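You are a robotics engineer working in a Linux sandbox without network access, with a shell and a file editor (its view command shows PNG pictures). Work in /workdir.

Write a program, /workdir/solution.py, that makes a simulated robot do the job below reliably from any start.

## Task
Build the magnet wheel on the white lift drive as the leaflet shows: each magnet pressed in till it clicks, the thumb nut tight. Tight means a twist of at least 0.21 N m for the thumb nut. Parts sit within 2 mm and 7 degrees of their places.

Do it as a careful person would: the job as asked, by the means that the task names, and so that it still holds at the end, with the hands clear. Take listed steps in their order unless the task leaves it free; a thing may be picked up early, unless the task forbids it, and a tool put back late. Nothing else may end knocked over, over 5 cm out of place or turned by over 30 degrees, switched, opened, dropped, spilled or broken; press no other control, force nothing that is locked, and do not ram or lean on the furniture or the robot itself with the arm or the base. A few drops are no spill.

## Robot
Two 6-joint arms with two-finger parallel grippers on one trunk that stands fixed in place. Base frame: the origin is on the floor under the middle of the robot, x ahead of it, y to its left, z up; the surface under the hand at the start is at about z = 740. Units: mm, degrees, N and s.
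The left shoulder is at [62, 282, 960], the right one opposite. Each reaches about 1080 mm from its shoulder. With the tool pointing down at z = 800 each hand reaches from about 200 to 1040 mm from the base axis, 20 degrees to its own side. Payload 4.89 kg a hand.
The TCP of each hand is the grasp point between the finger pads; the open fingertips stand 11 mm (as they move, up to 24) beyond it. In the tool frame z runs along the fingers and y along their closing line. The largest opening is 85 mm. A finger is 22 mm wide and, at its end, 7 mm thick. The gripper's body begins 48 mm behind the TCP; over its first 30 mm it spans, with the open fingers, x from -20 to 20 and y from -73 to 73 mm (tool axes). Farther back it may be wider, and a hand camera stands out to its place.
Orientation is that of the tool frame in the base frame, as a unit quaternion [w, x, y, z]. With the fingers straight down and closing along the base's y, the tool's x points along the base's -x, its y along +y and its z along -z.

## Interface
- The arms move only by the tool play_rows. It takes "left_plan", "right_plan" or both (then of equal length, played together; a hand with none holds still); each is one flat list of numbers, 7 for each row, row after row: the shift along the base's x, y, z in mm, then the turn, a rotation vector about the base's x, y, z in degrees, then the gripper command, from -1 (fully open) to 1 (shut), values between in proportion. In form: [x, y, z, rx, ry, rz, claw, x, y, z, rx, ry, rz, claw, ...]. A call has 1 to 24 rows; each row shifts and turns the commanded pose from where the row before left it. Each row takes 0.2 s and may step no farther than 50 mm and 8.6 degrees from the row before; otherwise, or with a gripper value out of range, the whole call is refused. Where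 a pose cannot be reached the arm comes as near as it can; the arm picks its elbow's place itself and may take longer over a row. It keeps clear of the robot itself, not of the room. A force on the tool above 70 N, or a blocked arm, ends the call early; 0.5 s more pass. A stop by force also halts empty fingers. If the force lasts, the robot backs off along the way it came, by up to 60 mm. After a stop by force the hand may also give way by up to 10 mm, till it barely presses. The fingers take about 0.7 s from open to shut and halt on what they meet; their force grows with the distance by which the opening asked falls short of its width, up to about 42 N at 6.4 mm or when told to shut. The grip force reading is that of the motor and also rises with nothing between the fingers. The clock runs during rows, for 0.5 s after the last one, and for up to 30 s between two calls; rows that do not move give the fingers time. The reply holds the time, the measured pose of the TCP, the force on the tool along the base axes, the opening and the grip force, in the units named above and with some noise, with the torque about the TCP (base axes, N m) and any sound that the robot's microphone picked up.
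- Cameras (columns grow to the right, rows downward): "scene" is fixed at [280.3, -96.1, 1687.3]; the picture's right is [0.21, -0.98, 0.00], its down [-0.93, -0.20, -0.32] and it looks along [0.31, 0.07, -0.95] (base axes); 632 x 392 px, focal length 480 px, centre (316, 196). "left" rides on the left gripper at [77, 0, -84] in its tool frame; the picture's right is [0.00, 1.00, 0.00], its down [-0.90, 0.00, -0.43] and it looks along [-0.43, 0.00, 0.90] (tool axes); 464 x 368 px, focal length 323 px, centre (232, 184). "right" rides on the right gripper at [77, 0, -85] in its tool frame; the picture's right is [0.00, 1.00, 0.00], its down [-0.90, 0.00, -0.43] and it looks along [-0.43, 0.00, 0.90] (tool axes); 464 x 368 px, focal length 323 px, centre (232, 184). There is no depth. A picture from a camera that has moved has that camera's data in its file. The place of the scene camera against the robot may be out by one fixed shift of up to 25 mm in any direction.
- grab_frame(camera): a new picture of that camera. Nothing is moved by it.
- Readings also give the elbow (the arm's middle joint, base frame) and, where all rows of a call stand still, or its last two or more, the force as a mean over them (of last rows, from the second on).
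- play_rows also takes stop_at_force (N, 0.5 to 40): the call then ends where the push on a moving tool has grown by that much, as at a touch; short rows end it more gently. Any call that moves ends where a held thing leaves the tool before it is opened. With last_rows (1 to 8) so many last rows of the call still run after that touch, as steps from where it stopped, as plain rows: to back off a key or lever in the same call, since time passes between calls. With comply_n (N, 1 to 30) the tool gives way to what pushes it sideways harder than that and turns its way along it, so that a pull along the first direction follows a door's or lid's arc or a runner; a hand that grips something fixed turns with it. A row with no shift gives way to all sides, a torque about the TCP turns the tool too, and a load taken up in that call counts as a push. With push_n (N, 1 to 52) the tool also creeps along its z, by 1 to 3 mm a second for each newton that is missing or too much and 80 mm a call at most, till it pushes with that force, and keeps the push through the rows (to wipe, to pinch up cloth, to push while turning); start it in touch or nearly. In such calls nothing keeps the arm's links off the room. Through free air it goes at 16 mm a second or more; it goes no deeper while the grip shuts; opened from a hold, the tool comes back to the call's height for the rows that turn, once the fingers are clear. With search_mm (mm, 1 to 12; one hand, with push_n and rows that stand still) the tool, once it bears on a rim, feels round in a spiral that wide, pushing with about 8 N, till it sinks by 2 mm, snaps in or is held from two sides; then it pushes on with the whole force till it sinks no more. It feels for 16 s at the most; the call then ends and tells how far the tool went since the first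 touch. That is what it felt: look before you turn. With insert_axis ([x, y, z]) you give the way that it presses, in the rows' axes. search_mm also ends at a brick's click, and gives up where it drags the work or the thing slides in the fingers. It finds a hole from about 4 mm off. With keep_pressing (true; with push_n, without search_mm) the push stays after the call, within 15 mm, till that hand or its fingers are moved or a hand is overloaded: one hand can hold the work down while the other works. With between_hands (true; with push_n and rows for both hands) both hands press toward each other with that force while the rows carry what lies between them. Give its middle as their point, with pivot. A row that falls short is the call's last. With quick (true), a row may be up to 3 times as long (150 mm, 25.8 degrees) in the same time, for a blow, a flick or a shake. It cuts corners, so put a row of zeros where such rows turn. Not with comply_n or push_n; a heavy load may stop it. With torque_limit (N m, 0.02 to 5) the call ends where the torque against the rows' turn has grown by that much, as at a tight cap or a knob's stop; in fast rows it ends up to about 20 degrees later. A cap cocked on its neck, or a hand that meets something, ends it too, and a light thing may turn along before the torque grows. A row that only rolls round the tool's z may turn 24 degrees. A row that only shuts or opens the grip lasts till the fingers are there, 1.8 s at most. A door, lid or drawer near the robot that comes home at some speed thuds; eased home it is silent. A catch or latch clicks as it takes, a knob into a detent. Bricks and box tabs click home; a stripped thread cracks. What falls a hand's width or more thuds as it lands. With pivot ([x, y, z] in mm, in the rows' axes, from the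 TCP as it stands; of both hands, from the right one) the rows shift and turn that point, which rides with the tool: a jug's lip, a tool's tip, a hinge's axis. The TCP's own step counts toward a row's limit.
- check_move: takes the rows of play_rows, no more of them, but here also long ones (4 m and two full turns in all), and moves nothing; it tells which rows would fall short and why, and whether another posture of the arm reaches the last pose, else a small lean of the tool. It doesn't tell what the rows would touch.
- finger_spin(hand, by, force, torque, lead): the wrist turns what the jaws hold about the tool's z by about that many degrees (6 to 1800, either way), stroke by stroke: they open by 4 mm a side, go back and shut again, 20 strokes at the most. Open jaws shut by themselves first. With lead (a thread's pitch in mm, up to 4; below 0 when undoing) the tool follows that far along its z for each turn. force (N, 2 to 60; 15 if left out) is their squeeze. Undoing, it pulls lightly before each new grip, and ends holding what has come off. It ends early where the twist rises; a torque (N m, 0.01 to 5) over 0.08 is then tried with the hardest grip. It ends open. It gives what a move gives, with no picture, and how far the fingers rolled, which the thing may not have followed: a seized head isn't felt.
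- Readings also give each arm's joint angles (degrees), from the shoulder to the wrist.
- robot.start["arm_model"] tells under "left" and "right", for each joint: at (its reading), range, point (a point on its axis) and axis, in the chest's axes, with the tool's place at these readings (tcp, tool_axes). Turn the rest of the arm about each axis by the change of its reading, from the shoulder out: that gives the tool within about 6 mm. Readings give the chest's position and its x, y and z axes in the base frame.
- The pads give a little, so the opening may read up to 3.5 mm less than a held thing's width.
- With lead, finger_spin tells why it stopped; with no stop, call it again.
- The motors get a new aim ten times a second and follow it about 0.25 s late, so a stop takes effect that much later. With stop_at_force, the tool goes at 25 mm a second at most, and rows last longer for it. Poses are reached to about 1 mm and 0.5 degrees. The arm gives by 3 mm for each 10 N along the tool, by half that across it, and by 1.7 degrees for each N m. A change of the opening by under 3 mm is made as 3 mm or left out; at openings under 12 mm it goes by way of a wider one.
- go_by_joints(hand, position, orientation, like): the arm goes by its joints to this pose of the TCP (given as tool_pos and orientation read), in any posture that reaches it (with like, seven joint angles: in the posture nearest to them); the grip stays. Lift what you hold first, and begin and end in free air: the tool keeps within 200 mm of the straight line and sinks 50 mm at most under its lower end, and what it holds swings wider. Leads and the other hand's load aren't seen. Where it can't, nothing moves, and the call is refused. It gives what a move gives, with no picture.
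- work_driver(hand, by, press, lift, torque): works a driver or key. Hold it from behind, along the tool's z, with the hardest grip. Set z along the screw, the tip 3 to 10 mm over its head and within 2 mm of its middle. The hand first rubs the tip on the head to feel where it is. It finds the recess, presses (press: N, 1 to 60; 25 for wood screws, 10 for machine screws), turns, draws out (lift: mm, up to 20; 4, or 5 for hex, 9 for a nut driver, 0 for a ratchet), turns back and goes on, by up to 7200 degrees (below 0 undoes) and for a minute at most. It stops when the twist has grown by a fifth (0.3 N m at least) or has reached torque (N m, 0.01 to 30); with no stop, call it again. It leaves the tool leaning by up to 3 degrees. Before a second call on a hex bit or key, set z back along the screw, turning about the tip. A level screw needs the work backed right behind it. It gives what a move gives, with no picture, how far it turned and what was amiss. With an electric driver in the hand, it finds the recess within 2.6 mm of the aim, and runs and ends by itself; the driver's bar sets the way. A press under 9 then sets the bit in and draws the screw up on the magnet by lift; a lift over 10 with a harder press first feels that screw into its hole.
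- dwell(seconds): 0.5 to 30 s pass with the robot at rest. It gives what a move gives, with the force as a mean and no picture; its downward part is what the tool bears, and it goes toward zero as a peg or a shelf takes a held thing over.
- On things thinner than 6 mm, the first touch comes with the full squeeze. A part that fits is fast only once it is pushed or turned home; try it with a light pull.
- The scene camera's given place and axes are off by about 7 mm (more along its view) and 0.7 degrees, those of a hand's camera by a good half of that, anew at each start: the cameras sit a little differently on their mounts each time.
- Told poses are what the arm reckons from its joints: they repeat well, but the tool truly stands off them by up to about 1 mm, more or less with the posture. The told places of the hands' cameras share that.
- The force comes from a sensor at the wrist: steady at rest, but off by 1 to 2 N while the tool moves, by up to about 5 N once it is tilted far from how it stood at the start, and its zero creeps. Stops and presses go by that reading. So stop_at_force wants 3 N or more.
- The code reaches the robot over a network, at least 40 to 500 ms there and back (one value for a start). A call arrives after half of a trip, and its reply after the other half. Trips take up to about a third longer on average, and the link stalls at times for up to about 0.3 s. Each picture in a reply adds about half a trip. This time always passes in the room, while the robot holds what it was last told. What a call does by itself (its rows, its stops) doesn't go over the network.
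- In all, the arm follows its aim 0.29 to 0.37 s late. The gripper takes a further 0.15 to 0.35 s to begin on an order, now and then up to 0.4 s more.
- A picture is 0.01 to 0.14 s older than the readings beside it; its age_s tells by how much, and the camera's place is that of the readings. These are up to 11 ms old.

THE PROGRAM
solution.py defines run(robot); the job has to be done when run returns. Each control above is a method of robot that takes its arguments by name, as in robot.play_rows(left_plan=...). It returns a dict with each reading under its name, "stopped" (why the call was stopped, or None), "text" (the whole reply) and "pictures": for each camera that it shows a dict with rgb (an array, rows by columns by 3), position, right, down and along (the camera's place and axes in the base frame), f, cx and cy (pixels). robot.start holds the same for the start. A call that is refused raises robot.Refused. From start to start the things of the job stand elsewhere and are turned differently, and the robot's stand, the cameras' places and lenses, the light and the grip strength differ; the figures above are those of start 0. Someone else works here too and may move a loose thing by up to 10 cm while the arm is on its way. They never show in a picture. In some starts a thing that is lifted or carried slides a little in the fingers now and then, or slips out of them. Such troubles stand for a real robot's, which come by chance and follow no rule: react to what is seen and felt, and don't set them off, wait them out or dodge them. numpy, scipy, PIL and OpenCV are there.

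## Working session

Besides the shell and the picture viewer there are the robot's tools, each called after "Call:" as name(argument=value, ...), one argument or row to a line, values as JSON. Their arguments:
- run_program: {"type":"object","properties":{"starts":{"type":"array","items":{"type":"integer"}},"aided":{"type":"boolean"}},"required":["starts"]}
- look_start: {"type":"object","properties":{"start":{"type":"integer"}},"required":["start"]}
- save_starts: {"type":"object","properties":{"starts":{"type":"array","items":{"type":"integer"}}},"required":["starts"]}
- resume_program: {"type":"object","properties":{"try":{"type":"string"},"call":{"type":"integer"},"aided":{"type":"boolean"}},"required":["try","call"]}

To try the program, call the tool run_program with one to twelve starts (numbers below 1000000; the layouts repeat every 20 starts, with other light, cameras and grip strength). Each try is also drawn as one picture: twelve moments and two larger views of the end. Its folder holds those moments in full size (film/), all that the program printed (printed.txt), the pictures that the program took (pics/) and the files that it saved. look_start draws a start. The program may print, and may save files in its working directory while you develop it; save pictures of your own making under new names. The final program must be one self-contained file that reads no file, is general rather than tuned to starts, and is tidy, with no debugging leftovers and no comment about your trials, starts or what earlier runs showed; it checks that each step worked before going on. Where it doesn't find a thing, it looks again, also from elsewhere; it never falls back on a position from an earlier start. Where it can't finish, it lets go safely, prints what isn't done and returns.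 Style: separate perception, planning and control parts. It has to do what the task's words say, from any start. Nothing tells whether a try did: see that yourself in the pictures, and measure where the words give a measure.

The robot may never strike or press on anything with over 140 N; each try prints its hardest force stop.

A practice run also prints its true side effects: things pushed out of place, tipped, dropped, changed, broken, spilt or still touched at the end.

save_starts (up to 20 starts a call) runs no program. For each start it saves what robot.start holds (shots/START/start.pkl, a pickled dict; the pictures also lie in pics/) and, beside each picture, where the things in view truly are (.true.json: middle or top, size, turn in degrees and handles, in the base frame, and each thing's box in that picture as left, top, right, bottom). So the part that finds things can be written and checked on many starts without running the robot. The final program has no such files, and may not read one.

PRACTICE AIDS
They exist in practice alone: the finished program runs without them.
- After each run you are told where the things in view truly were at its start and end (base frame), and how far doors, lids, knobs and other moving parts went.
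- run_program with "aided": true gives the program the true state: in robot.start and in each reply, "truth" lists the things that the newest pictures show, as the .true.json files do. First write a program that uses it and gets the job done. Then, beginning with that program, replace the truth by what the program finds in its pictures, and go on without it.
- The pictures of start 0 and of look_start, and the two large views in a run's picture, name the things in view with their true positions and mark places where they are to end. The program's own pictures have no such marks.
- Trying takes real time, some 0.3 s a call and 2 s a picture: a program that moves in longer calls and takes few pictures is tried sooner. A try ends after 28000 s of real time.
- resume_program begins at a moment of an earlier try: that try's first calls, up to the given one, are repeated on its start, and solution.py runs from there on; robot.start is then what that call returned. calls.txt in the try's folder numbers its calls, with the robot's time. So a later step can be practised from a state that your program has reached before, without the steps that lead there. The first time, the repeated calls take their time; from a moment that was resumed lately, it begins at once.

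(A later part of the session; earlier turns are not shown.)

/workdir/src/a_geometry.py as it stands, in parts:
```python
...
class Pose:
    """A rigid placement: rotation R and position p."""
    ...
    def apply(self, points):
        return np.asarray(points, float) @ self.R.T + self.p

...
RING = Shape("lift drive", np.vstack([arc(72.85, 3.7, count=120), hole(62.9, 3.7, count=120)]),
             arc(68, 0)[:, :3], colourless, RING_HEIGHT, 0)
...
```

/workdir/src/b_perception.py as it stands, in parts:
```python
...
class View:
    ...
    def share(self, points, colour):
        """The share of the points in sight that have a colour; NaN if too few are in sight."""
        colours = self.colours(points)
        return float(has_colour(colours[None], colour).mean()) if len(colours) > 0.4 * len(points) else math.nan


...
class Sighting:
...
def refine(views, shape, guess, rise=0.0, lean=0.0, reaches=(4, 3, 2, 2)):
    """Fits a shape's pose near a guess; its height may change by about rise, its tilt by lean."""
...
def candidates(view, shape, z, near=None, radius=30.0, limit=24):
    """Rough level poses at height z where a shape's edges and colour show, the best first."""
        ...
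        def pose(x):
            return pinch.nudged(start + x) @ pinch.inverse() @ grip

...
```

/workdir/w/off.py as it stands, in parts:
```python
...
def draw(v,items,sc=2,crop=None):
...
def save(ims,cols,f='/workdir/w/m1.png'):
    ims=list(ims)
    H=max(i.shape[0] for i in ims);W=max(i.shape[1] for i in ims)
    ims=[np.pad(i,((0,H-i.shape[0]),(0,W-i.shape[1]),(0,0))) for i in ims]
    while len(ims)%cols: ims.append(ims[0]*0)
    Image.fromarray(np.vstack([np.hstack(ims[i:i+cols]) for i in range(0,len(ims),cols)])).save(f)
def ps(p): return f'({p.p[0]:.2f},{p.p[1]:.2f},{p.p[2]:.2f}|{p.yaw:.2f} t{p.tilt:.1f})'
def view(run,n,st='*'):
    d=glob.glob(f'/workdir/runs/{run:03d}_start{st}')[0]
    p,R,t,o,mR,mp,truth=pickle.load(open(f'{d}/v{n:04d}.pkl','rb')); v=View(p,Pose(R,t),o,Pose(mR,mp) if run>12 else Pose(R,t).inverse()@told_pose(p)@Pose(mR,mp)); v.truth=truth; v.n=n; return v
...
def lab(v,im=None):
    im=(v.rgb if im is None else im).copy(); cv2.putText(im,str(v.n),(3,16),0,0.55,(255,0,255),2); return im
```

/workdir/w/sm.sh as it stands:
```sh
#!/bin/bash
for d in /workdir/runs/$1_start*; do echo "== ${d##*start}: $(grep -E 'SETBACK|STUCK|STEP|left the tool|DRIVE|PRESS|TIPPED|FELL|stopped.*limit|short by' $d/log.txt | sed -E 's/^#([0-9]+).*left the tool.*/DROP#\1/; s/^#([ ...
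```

```bash
cd /workdir; bash w/sm.sh 024 | cut -c1-900; for s in 3 18; do echo "=== $s"; grep -n "FELL pot" -A40 runs/024_start$s/log.txt | cut -c1-170 | tail -32; done
```

```text
== 0: [arm(0)] wheel arm isn't where it was; [arm(4)] FELL wheel arm 3/12 []; wheel arm slipped out of the fingers; [magnet(5)] FELL pot magnet 5/11 [([559.0, -91.0, 747.0], 90)]; pot magnet slipped out of the fingers; pot magnet isn't where it was; fingers find no room beside the pot magnet; pot magnet isn't where it was; pot magnet isn't where it was; pot magnet isn't where it was; STUCK too many setbacks; 
== 1: [arm(1)] FELL wheel arm 17/19 []; wheel arm slipped out of the fingers; [magnet(2)] FELL pot magnet 14/15 []; pot magnet slipped out of the fingers; pot magnet slid in the fingers; pot magnet slid in the fingers; [magnet(4)] STUCK no pot magnet is to be found; 
== 18: [hub] FELL wheel hub 1/8 []; wheel hub slipped out of the fingers; [arm(3)] FELL wheel arm 1/21 []; wheel arm slipped out of the fingers; [magnet(1)] FELL pot magnet 12/21 [([599.0, -163.0, 751.0], 90)]; pot magnet slipped out of the fingers; STUCK the lift drive isn't to be seen; 
== 2: [arm(1)] FELL wheel arm 10/11 [([699.0, -31.0, 778.0], 5)]; wheel arm slipped out of the fingers; fingers find no room beside the wheel arm; fingers find no room beside the wheel arm; fingers find no room beside the wheel arm; fingers find no room beside the wheel arm; fingers find no room beside the wheel arm; STUCK too many setbacks; 
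== 3: [arm(3)] FELL wheel arm 3/7 [([679.0, 180.0, 751.0], 11)]; wheel arm slipped out of the fingers; [magnet(1)] FELL pot magnet 1/8 []; pot magnet slipped out of the fingers; STUCK the lift drive isn't to be seen; 
== 5: [arm(1)] DROP#77; wheel arm slipped out of the fingers; [arm(3)] FELL wheel arm 19/21 [([666.0, 270.0, 756.0], 11)]; wheel arm slipped out of the fingers; fingers find no room beside the wheel arm; fingers find no room beside the wheel arm; fingers find no room beside the wheel arm; fingers find no room beside the wheel arm; [arm(4)] fingers find no room beside the wheel arm; fingers find no room beside the wheel arm; [arm(5)] fingers find no room beside the wheel arm; fingers find no room beside the wheel arm; fingers find no room beside the wheel arm; fingers find no room beside the wheel arm; fingers find no room beside the wheel arm; fingers find no room beside the wheel arm; STUCK too many setbacks; 
=== 3
315:FELL pot magnet 1/8 []
316-#220 525.6 play r n3  [692.2, 26.1, 849.6] y-35.9 t0.3 F[0.1, -0.1, 0.4] M[0.01, 0.01, 0.0] w0.0 g31.9 
317-SETBACK the pot magnet slipped out of the fingers
318-#221 528.1 play r n8  [566.6, 64.6, 957.0] y-0.0 t0.1 F[0.1, -0.3, 0.0] M[0.05, 0.01, 0.0] w85.2 g0.1 
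319-#222 grab right
320-#223 531.2 play r n4  [568.8, -1.4, 956.8] y-0.1 t0.0 F[0.3, 0.0, 0.2] M[0.01, 0.06, 0.01] w85.2 g0.0 
321-#224 grab right
322-#225 534.4 play r n5  [468.6, -0.6, 956.9] y-0.1 t0.1 F[0.4, -0.4, 0.7] M[0.08, 0.07, 0.01] w85.2 g0.0 
323-#226 grab right
324-#227 538.3 play r n8  [568.4, 199.0, 956.9] y-0.1 t0.2 F[0.1, -0.7, 0.0] M[0.11, 0.01, 0.01] w85.2 g0.0 
325-#228 grab right
326-#229 543.3 play r n13  [568.9, -201.7, 957.3] y-0.1 t0.0 F[0.1, -0.1, 0.3] M[0.03, 0.03, 0.0] w85.2 g0.0 
327-#230 grab right
328-#231 548.5 play r n13  [408.4, 198.9, 957.4] y-0.1 t0.2 F[-0.3, -0.7, -0.1] M[0.11, -0.05, 0.01] w85.2 g0.0 
329-#232 grab right
330-#233 553.5 play r n12  [408.6, -201.0, 957.0] y-0.1 t0.2 F[0.1, -0.6, 0.4] M[0.08, 0.02, 0.0] w85.2 g0.2 
331-#234 grab right
332-STUCK the lift drive isn't to be seen
333-#235 558.1 play r n10  [552.5, 64.7, 1017.8] y-0.1 t0.2 F[0.2, -0.7, 0.2] M[0.09, 0.01, 0.0] w85.2 g0.0 
334-#236 grab right
=== 18
333:FELL pot magnet 12/21 [([599.0, -163.0, 751.0], 90)]
334-#229 521.0 play r n4  [482.9, 31.9, 850.6] y168.1 t0.2 F[0.4, -0.5, 0.7] M[0.07, 0.07, -0.02] w0.0 g27.8 
335-SETBACK the pot magnet slipped out of the fingers
336-#230 526.6 play r n24  [482.6, 18.7, 952.2] y-0.3 t0.3 F[0.7, 0.0, 0.1] M[0.02, 0.1, -0.04] w85.1 g0.0 
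337-#231 grab right
338-#232 530.2 play r n5  [573.0, 1.0, 952.2] y-0.3 t0.3 F[0.2, 0.0, 0.7] M[0.0, 0.04, -0.05] w85.1 g0.1 
339-#233 grab right
340-#234 533.5 play r n5  [473.8, 1.0, 952.3] y0.1 t0.3 F[1.1, 0.0, 0.9] M[0.04, 0.17, -0.03] w85.1 g0.1 
341-#235 grab right
342-#236 537.4 play r n8  [573.2, 200.6, 951.8] y0.1 t0.1 F[0.4, 0.0, 0.6] M[0.02, 0.07, -0.02] w85.1 g0.0 
343-#237 grab right
344-#238 542.2 play r n13  [573.6, -199.4, 952.3] y0.1 t0.2 F[0.5, 0.6, 0.4] M[-0.08, 0.09, -0.02] w85.1 g0.1 
345-#239 grab right
346-#240 547.4 play r n13  [414.4, 201.0, 952.1] y0.1 t0.2 F[0.5, -0.5, 0.8] M[0.08, 0.08, -0.03] w85.1 g0.0 
347-#241 grab right
348-#242 552.2 play r n13  [414.0, -199.2, 952.0] y0.1 t0.1 F[0.4, 0.4, 0.5] M[-0.06, 0.09, -0.05] w85.1 g0.0 
349-#243 grab right
350-STUCK the lift drive isn't to be seen
351-#244 556.0 play r n8  [471.2, 18.5, 1013.7] y0.1 t0.1 F[0.7, -0.5, 0.6] M[0.05, 0.09, -0.03] w85.1 g0.0 
352-#245 grab right
```

```bash
cd /workdir/w; cat > r1.py <<'E'
exec(open('/workdir/w/off.py').read())
ims=[]
for st,n,c in ((3,222,(637,66)),(3,224,(637,66)),(18,231,(551,18)),(18,233,(551,18))):
    v=view(24,n,st)
    p=Pose(p=(*c,773.7))
    f=refine([v],RING,p)
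    print(st,n,ps(f.pose),f.support,v.share(f.pose.apply(RING.face),colourless),[ps(q) for q in candidates(v,RING,773.7,limit=2)])
    ims.append(lab(v,draw(v,[(RING.outline,f.pose)],sc=2,crop=(100,60,380,300))))
save(ims,2)
E
python3 r1.py
```

```text
3 222 (637.18,65.59,773.70|-0.00 t0.0) 0.7985074626865671 0.6666666666666666 ['(636.17,65.61,773.70|-0.00 t0.0)']
3 224 (636.96,65.44,773.70|-0.00 t0.0) 0.7698412698412699 0.6571428571428571 ['(635.43,64.14,773.70|-0.00 t0.0)']
18 231 (549.85,17.51,773.70|-0.00 t0.0) 0.7686567164179104 0.6388888888888888 ['(550.15,16.94,773.70|-0.00 t0.0)', '(536.04,17.88,773.70|-0.00 t0.0)']
18 233 (549.88,17.71,773.70|-0.00 t0.0) 0.7890625 0.6944444444444444 ['(549.33,16.20,773.70|-0.00 t0.0)']
```

View /workdir/w/m1.png

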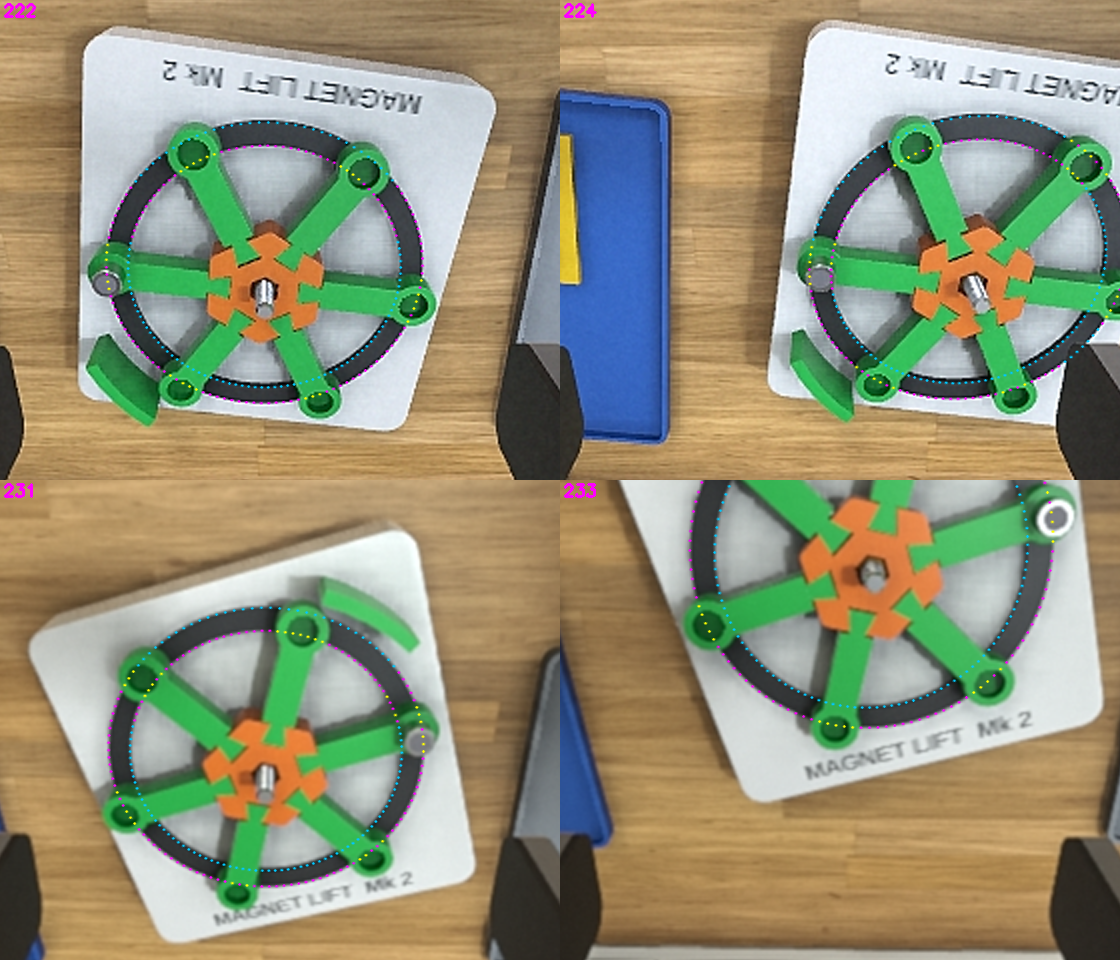

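```bash
cd /workdir; echo "=== 0"; grep -A400 "FELL pot" runs/024_start0/log.txt | grep -vE "^#[0-9]+ [0-9.]+ play r n[0-9]+  \[" | grep -v grab | cut -c1-220 | head -50; echo "=== 1"; grep -A300 "FELL pot" runs/024_start1/log.txt | grep -vE "^#[0-9]+ [0-9.]+ play . n[0-9]+  \[" | cut -c1-220 | head -70
```

```text
=== 0
FELL pot magnet 5/11 [([559.0, -91.0, 747.0], 90)]
SETBACK the pot magnet slipped out of the fingers
  survey pot magnet False (581.08,85.28,773.28|168.88 t0.0) 0.7
  survey pot magnet False (633.22,11.17,777.65|82.95 t0.0) 0.69
  survey pot magnet False (634.63,44.05,770.33|110.79 t0.0) 0.62
  survey pot magnet False (623.70,-19.49,774.58|54.05 t0.0) 0.61
  survey pot magnet False (612.27,71.39,772.65|142.33 t0.0) 0.55
  survey pot magnet False (597.28,-40.66,775.09|22.61 t0.0) 0.54
  survey pot magnet False (644.35,67.18,774.79|101.67 t0.0) 0.47
  survey pot magnet False (562.57,-49.40,769.12|171.33 t0.0) 0.46
STEP fit_magnet (5,)
  ID []
  ID [(False, '(639.14,10.60,769.55|84.31 t0.0)', 0.47)]
  found pot magnet [('(634.11,7.11,769.55|47.11 t0.0)', 0.43)] for (639.14,10.60,769.55|84.31 t0.0)
SETBACK the pot magnet isn't where it was
  survey pot magnet False (634.01,11.29,776.76|83.37 t0.0) 0.67
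  survey pot magnet False (623.73,-19.41,774.73|53.80 t0.0) 0.62
  survey pot magnet False (635.76,43.84,768.99|110.22 t0.0) 0.61
  survey pot magnet False (612.22,72.04,771.75|142.97 t0.0) 0.57
  survey pot magnet False (599.58,-43.40,770.65|26.43 t0.0) 0.53
  survey pot magnet False (580.65,85.07,773.60|168.09 t0.0) 0.65
STEP fit_magnet (5,)
  ID []
  ID []
  ID [(False, '(639.80,10.14,767.90|82.79 t0.0)', 0.47)]
  found pot magnet [('(636.79,12.18,767.90|81.05 t0.0)', 0.41)] for (639.80,10.14,767.90|82.79 t0.0)
#307 634.0 play r n8 {'stop_at_force': 6} [638.3, 11.5, 808.9] y81.7 t0.1 F[-0.7, 0.6, 0.5] M[-0.05, -0.05, 0.02] w27.1 g0.5 stopped in row 7 (right hand): TOUCH
  found pot magnet [('(637.49,17.65,767.90|85.21 t0.0)', 0.52)] for (636.79,12.18,767.90|81.05 t0.0)
#312 639.7 play r n8 {'stop_at_force': 6} [637.4, 15.6, 809.2] y84.4 t0.1 F[-0.8, 0.8, 0.3] M[-0.09, -0.11, 0.01] w22.1 g0.0 stopped in row 8 (right hand): TOUCH
  found pot magnet [('(637.45,17.14,767.90|85.09 t0.0)', 0.46)] for (637.49,17.65,767.90|85.21 t0.0)
#317 645.5 play r n8 {'stop_at_force': 6} [637.4, 16.6, 797.8] y85.1 t0.0 F[-0.4, 0.2, -0.4] M[-0.04, -0.09, 0.02] w18.0 g0.0 
#318 646.8 play r n3 {'stop_at_force': 6} [637.4, 16.6, 793.4] y85.1 t0.1 F[-0.7, 0.4, 0.2] M[-0.07, -0.1, 0.02] w18.0 g0.1 stopped in row 3 (right hand): TOUCH
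SETBACK the fingers find no room beside the pot magnet
  survey pot magnet False (583.46,84.39,773.94|167.94 t0.0) 0.69
  survey pot magnet False (634.14,10.60,776.64|82.34 t0.0) 0.69
  survey pot magnet False (634.68,43.78,770.56|110.83 t0.0) 0.61
  survey pot magnet False (623.90,-19.82,774.38|53.30 t0.0) 0.6
  survey pot magnet False (611.05,74.87,770.19|144.05 t0.0) 0.55
  survey pot magnet False (599.54,-43.58,770.48|26.03 t0.0) 0.54
  survey pot magnet False (646.28,66.83,773.11|101.60 t0.0) 0.46
STEP fit_magnet (5,)
  ID []
  ID []
  ID [(False, '(639.99,9.56,767.08|83.28 t0.0)', 0.49)]
  found pot magnet [] for (639.99,9.56,767.08|83.28 t0.0)
SETBACK the pot magnet isn't where it was
  survey pot magnet False (633.70,10.74,777.11|82.10 t0.0) 0.67
  survey pot magnet False (634.38,43.94,770.96|110.58 t0.0) 0.62
  survey pot magnet False (624.58,-20.29,773.12|54.02 t0.0) 0.59
  survey pot magnet False (599.60,-43.58,770.24|26.54 t0.0) 0.55
=== 1
FELL pot magnet 14/15 []
SETBACK the pot magnet slipped out of the fingers
#222 grab right
#224 grab right
#226 grab right
#228 grab right
#230 grab right
  survey pot magnet False (754.92,32.99,769.99|54.93 t0.0) 0.59
  survey pot magnet False (755.92,100.26,778.68|116.60 t0.0) 0.54
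  survey pot magnet False (760.10,66.02,779.88|81.75 t0.0) 0.46
STEP fit_magnet (2,)
#232 grab right
#234 grab right
#236 grab right
  ID []
#238 grab right
#240 grab right
#242 grab right
  ID []
#244 grab right
#246 grab right
#248 grab right
  ID []
#250 grab right
#252 grab right
  survey pot magnet True (642.36,-136.41,759.67|-0.00 t0.0) 0.97
  survey pot magnet True (640.88,-186.19,759.17|-0.00 t0.0) 0.94
  survey pot magnet True (687.71,-138.22,759.82|-0.00 t0.0) 0.85
#254 grab right
#256 grab right
#258 grab right
  ID [(True, '(641.96,-135.76,759.95|-0.00 t0.0)', 0.91)]
  mark pot magnet 0.25
  mark pot magnet 0.75
  mark pot magnet 0.71
#260 grab right
  found pot magnet [('(641.75,-135.71,759.90|-0.00 t0.0)', 0.95)] for (641.96,-135.76,759.90|-0.00 t0.0)
#261 600.4 play r n7 {'stop_at_force': 6} [642.4, -135.3, 789.5] y-0.1 t0.3 F[0.2, 0.3, -0.3] M[-0.05, 0.04, 0.01] w27.3 g0.1 
#262 602.1 play r n4 {'stop_at_force': 6} [642.5, -135.3, 776.7] y-0.1 t0.3 F[0.3, -0.2, -0.1] M[0.01, 0.04, 0.01] w27.3 g0.1 
#265 grab right
  held (0.87,0.37,-0.02|0.01 t0.0) 0.89
  ring (-0.19,0.39,0.00|-0.00 t0.0) 0.75
  hub (-0.17,0.08,11.80|-1.63 t0.0) 0.97
  arm (-0.34,-0.74,0.00|-0.51 t0.0) 0.6
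#270 616.5 play r n22 {'stop_at_force': 7} [687.5, 140.7, 825.5] y98.9 t0.7 F[0.7, 0.6, 2.2] M[0.01, 0.1, -0.02] w12.8 g26.0 stopped in row 9 (right hand): TOUCH
  PECK pot magnet (0, 0) (-0.58,-0.23,16.08|0.34 t0.6) -> (-0.94,0.30,13.18|0.34 t0.4) True False
#273 621.2 play r n18 {'stop_at_force': 7} [687.9, 142.0, 825.1] y98.4 t0.0 F[-0.8, 0.7, 2.2] M[0.0, 0.01, 0.0] w12.8 g25.7 stopped in row 6 (right hand): TOUCH
  PECK pot magnet (0.55, 0) (0.76,0.18,12.58|-0.14 t0.3) -> (0.16,-0.14,12.78|-0.14 t0.4) True False
#275 624.7 play r n19 {'stop_at_force': 7} [687.9, 141.1, 825.6] y98.5 t0.6 F[0.5, 0.7, 2.0] M[-0.01, 0.02, 0.0] w12.8 g26.1 stopped in row 6 (right hand): TOUCH
  PECK pot magnet (-0.55, 0) (-0.99,-0.24,13.38|-0.14 t0.1) -> (-0.62,-0.13,13.28|-0.07 t0.3) True False
#277 628.1 play r n18 {'stop_at_force': 7} [687.2, 141.3, 825.4] y98.6 t0.4 F[-0.3, 0.6, 2.2] M[0.04, -0.04, 0.0] w12.8 g26.2 stopped in row 6 (right hand): TOUCH
  PECK pot magnet (0, 0.55) (0.02,0.37,12.88|0.02 t0.2) -> (-0.46,0.54,13.08|0.02 t0.2) True False
#282 635.4 play r n18 {'stop_at_force': 7} [689.1, 141.6, 825.2] y98.6 t0.6 F[-0.4, 0.2, 1.1] M[0.07, 0.03, -0.02] w12.8 g25.7 stopped in row 6 (right hand): TOUCH
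  PECK pot magnet (0, -0.55) (0.06,-1.18,12.78|0.02 t0.2) -> (-0.33,-1.42,12.88|0.02 t0.2) True False
#284 grab right
  held (-0.04,-0.29,-2.24|0.01 t0.8) 0.49
SETBACK the pot magnet slid in the fingers
#286 grab right
#288 647.9 play r n17 {'stop_at_force': 4} [400.6, -20.2, 765.8] y0.1 t0.4 F[0.0, 0.0, 0.7] M[0.0, 0.02, 0.01] w12.8 g26.0 
#292 grab right
#294 grab right
#296 grab right
#298 grab right
#300 grab right
  survey pot magnet False (751.95,34.05,773.75|55.76 t0.0) 0.58
  survey pot magnet False (758.63,101.40,774.80|116.20 t0.0) 0.57
  survey pot magnet False (760.22,65.54,779.47|81.62 t0.0) 0.52
STEP fit_magnet (2,)
#302 grab right
#304 grab right
```

```bash
cd /workdir/w; cat > r2.py <<'E'
exec(open('/workdir/w/off.py').read())
import re
def after(run,st,key):
    L=open(f'/workdir/runs/{run:03d}_start{st}/log.txt').read().split('\n'); i=[k for k,l in enumerate(L) if key in l][0]
    return [int(l.split()[0][1:]) for l in L[i:] if ' grab ' in l]
a=after(24,0,'FELL pot'); b=after(24,1,'FELL pot')
ims=[lab(view(24,n,0)) for n in a[3:6]]+[lab(view(24,n,1)) for n in (228,230,265)]
save(ims,3)
E
python3 r2.py
```

```text
(no output)
```

View /workdir/w/m1.png

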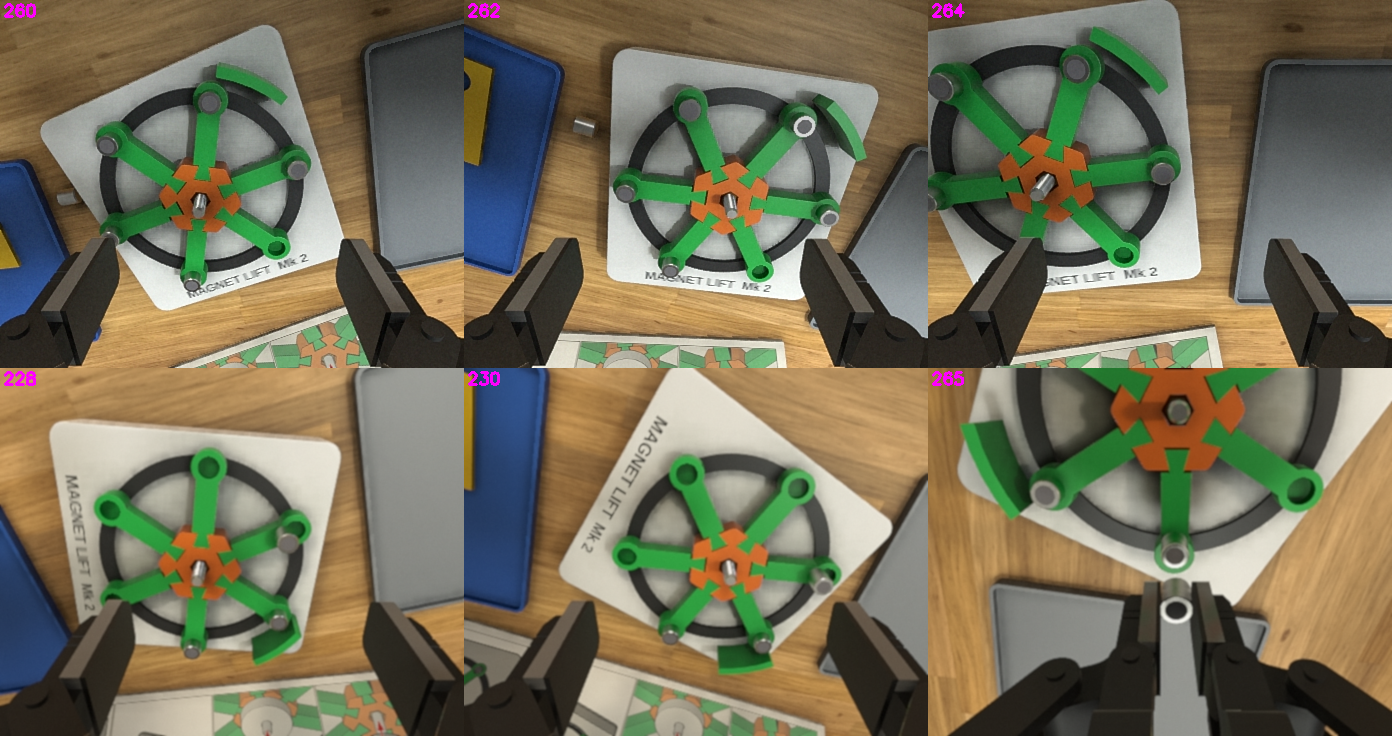

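```bash
cd /workdir; grep -l "left the tool" runs/*/log.txt | while read f; do echo "== $f"; grep -B3 -A1 "left the tool" $f | cut -c1-260 | head -12; done 2>/dev/null | head -90
```

```text
== runs/014_start11/log.txt
#98 211.4 play l n1  [666.0, 318.7, 786.7] y-81.7 t0.2 F[0.2, -0.4, 0.4] M[0.05, 0.04, 0.0] w28.1 g0.0 
#99 213.0 play l n4 {'stop_at_force': 6} [666.1, 318.8, 771.3] y-81.7 t0.3 F[0.2, -0.4, 0.6] M[0.03, 0.06, 0.01] w28.1 g0.0 
#100 214.5 play l n2  [666.0, 318.7, 771.3] y-81.7 t0.3 F[0.5, -0.4, 0.2] M[0.04, 0.09, 0.02] w13.9 g29.0 
#101 218.9 play l n24  [617.1, 162.1, 854.6] y34.6 t0.1 F[0.4, -0.1, 0.1] M[0.01, 0.09, 0.0] w0.0 g23.5 stopped in row 18 (left hand): the held thing left the tool; the commanded pose is now the measured one
#102 grab left
== runs/014_start5/log.txt
#102 239.0 play l n1  [611.6, 318.5, 786.3] y84.2 t0.2 F[-0.1, 0.6, 0.8] M[-0.09, -0.02, 0.0] w28.0 g0.1 
#103 240.8 play l n4 {'stop_at_force': 6} [611.6, 318.5, 770.6] y84.2 t0.2 F[-0.3, -0.2, 0.8] M[0.04, -0.03, 0.02] w28.0 g0.1 
#104 242.7 play l n2  [611.5, 318.5, 770.6] y84.7 t0.2 F[-0.3, -0.2, 0.9] M[0.04, -0.02, 0.02] w14.0 g34.8 
#105 245.3 play l n21  [587.5, 213.9, 853.8] y41.5 t0.3 F[0.4, 0.9, 0.4] M[-0.14, 0.07, 0.0] w0.0 g28.0 heard: thud | stopped in row 9 (left hand): the held thing left the tool; the commanded pose is now the measured one
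#106 grab left
== runs/017_start7/log.txt
#25 65.9 play l n1  [541.5, 201.8, 785.9] y84.0 t0.1 F[-0.3, 0.0, 0.1] M[0.0, -0.04, 0.0] w28.4 g0.1 
#26 67.5 play l n4 {'stop_at_force': 6} [542.2, 201.4, 772.0] y83.8 t0.2 F[-0.3, -0.1, -0.2] M[0.03, -0.03, 0.02] w28.4 g0.1 
#27 69.1 play l n2  [542.2, 201.4, 771.9] y83.8 t0.2 F[-0.3, 0.0, -0.1] M[0.01, -0.05, 0.02] w14.1 g28.2 
#28 70.9 play l n14  [503.1, 233.2, 851.7] y57.0 t0.1 F[0.2, -0.3, -0.1] M[0.05, 0.04, 0.01] w0.0 g21.0 stopped in row 6 (left hand): the held thing left the tool; the commanded pose is now the measured one
#29 74.9 play l n16  [420.7, 300.6, 816.4] y0.1 t59.9 F[1.7, -1.7, 0.6] M[0.01, 0.17, 0.2] w0.0 g20.4 
== runs/024_start5/log.txt
#74 192.0 play l n7 {'stop_at_force': 6} [671.6, 319.1, 785.8] y-81.8 t0.2 F[0.3, 0.7, 0.4] M[-0.1, 0.04, 0.02] w28.0 g0.1 
#75 193.7 play l n4 {'stop_at_force': 6} [671.0, 319.5, 770.9] y-81.8 t0.2 F[0.2, 0.4, 0.3] M[-0.05, 0.05, 0.01] w28.0 g0.0 
#76 195.7 play l n2  [671.0, 319.5, 771.0] y-81.8 t0.2 F[0.6, 0.8, 0.7] M[-0.1, 0.08, 0.01] w14.0 g35.0 
#77 197.9 play l n13  [650.4, 198.8, 850.3] y-63.9 t0.1 F[0.4, 0.9, -0.1] M[-0.11, 0.08, 0.0] w0.0 g28.6 stopped in row 6 (left hand): the held thing left the tool; the commanded pose is now the measured one
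SETBACK the wheel arm slipped out of the fingers
```

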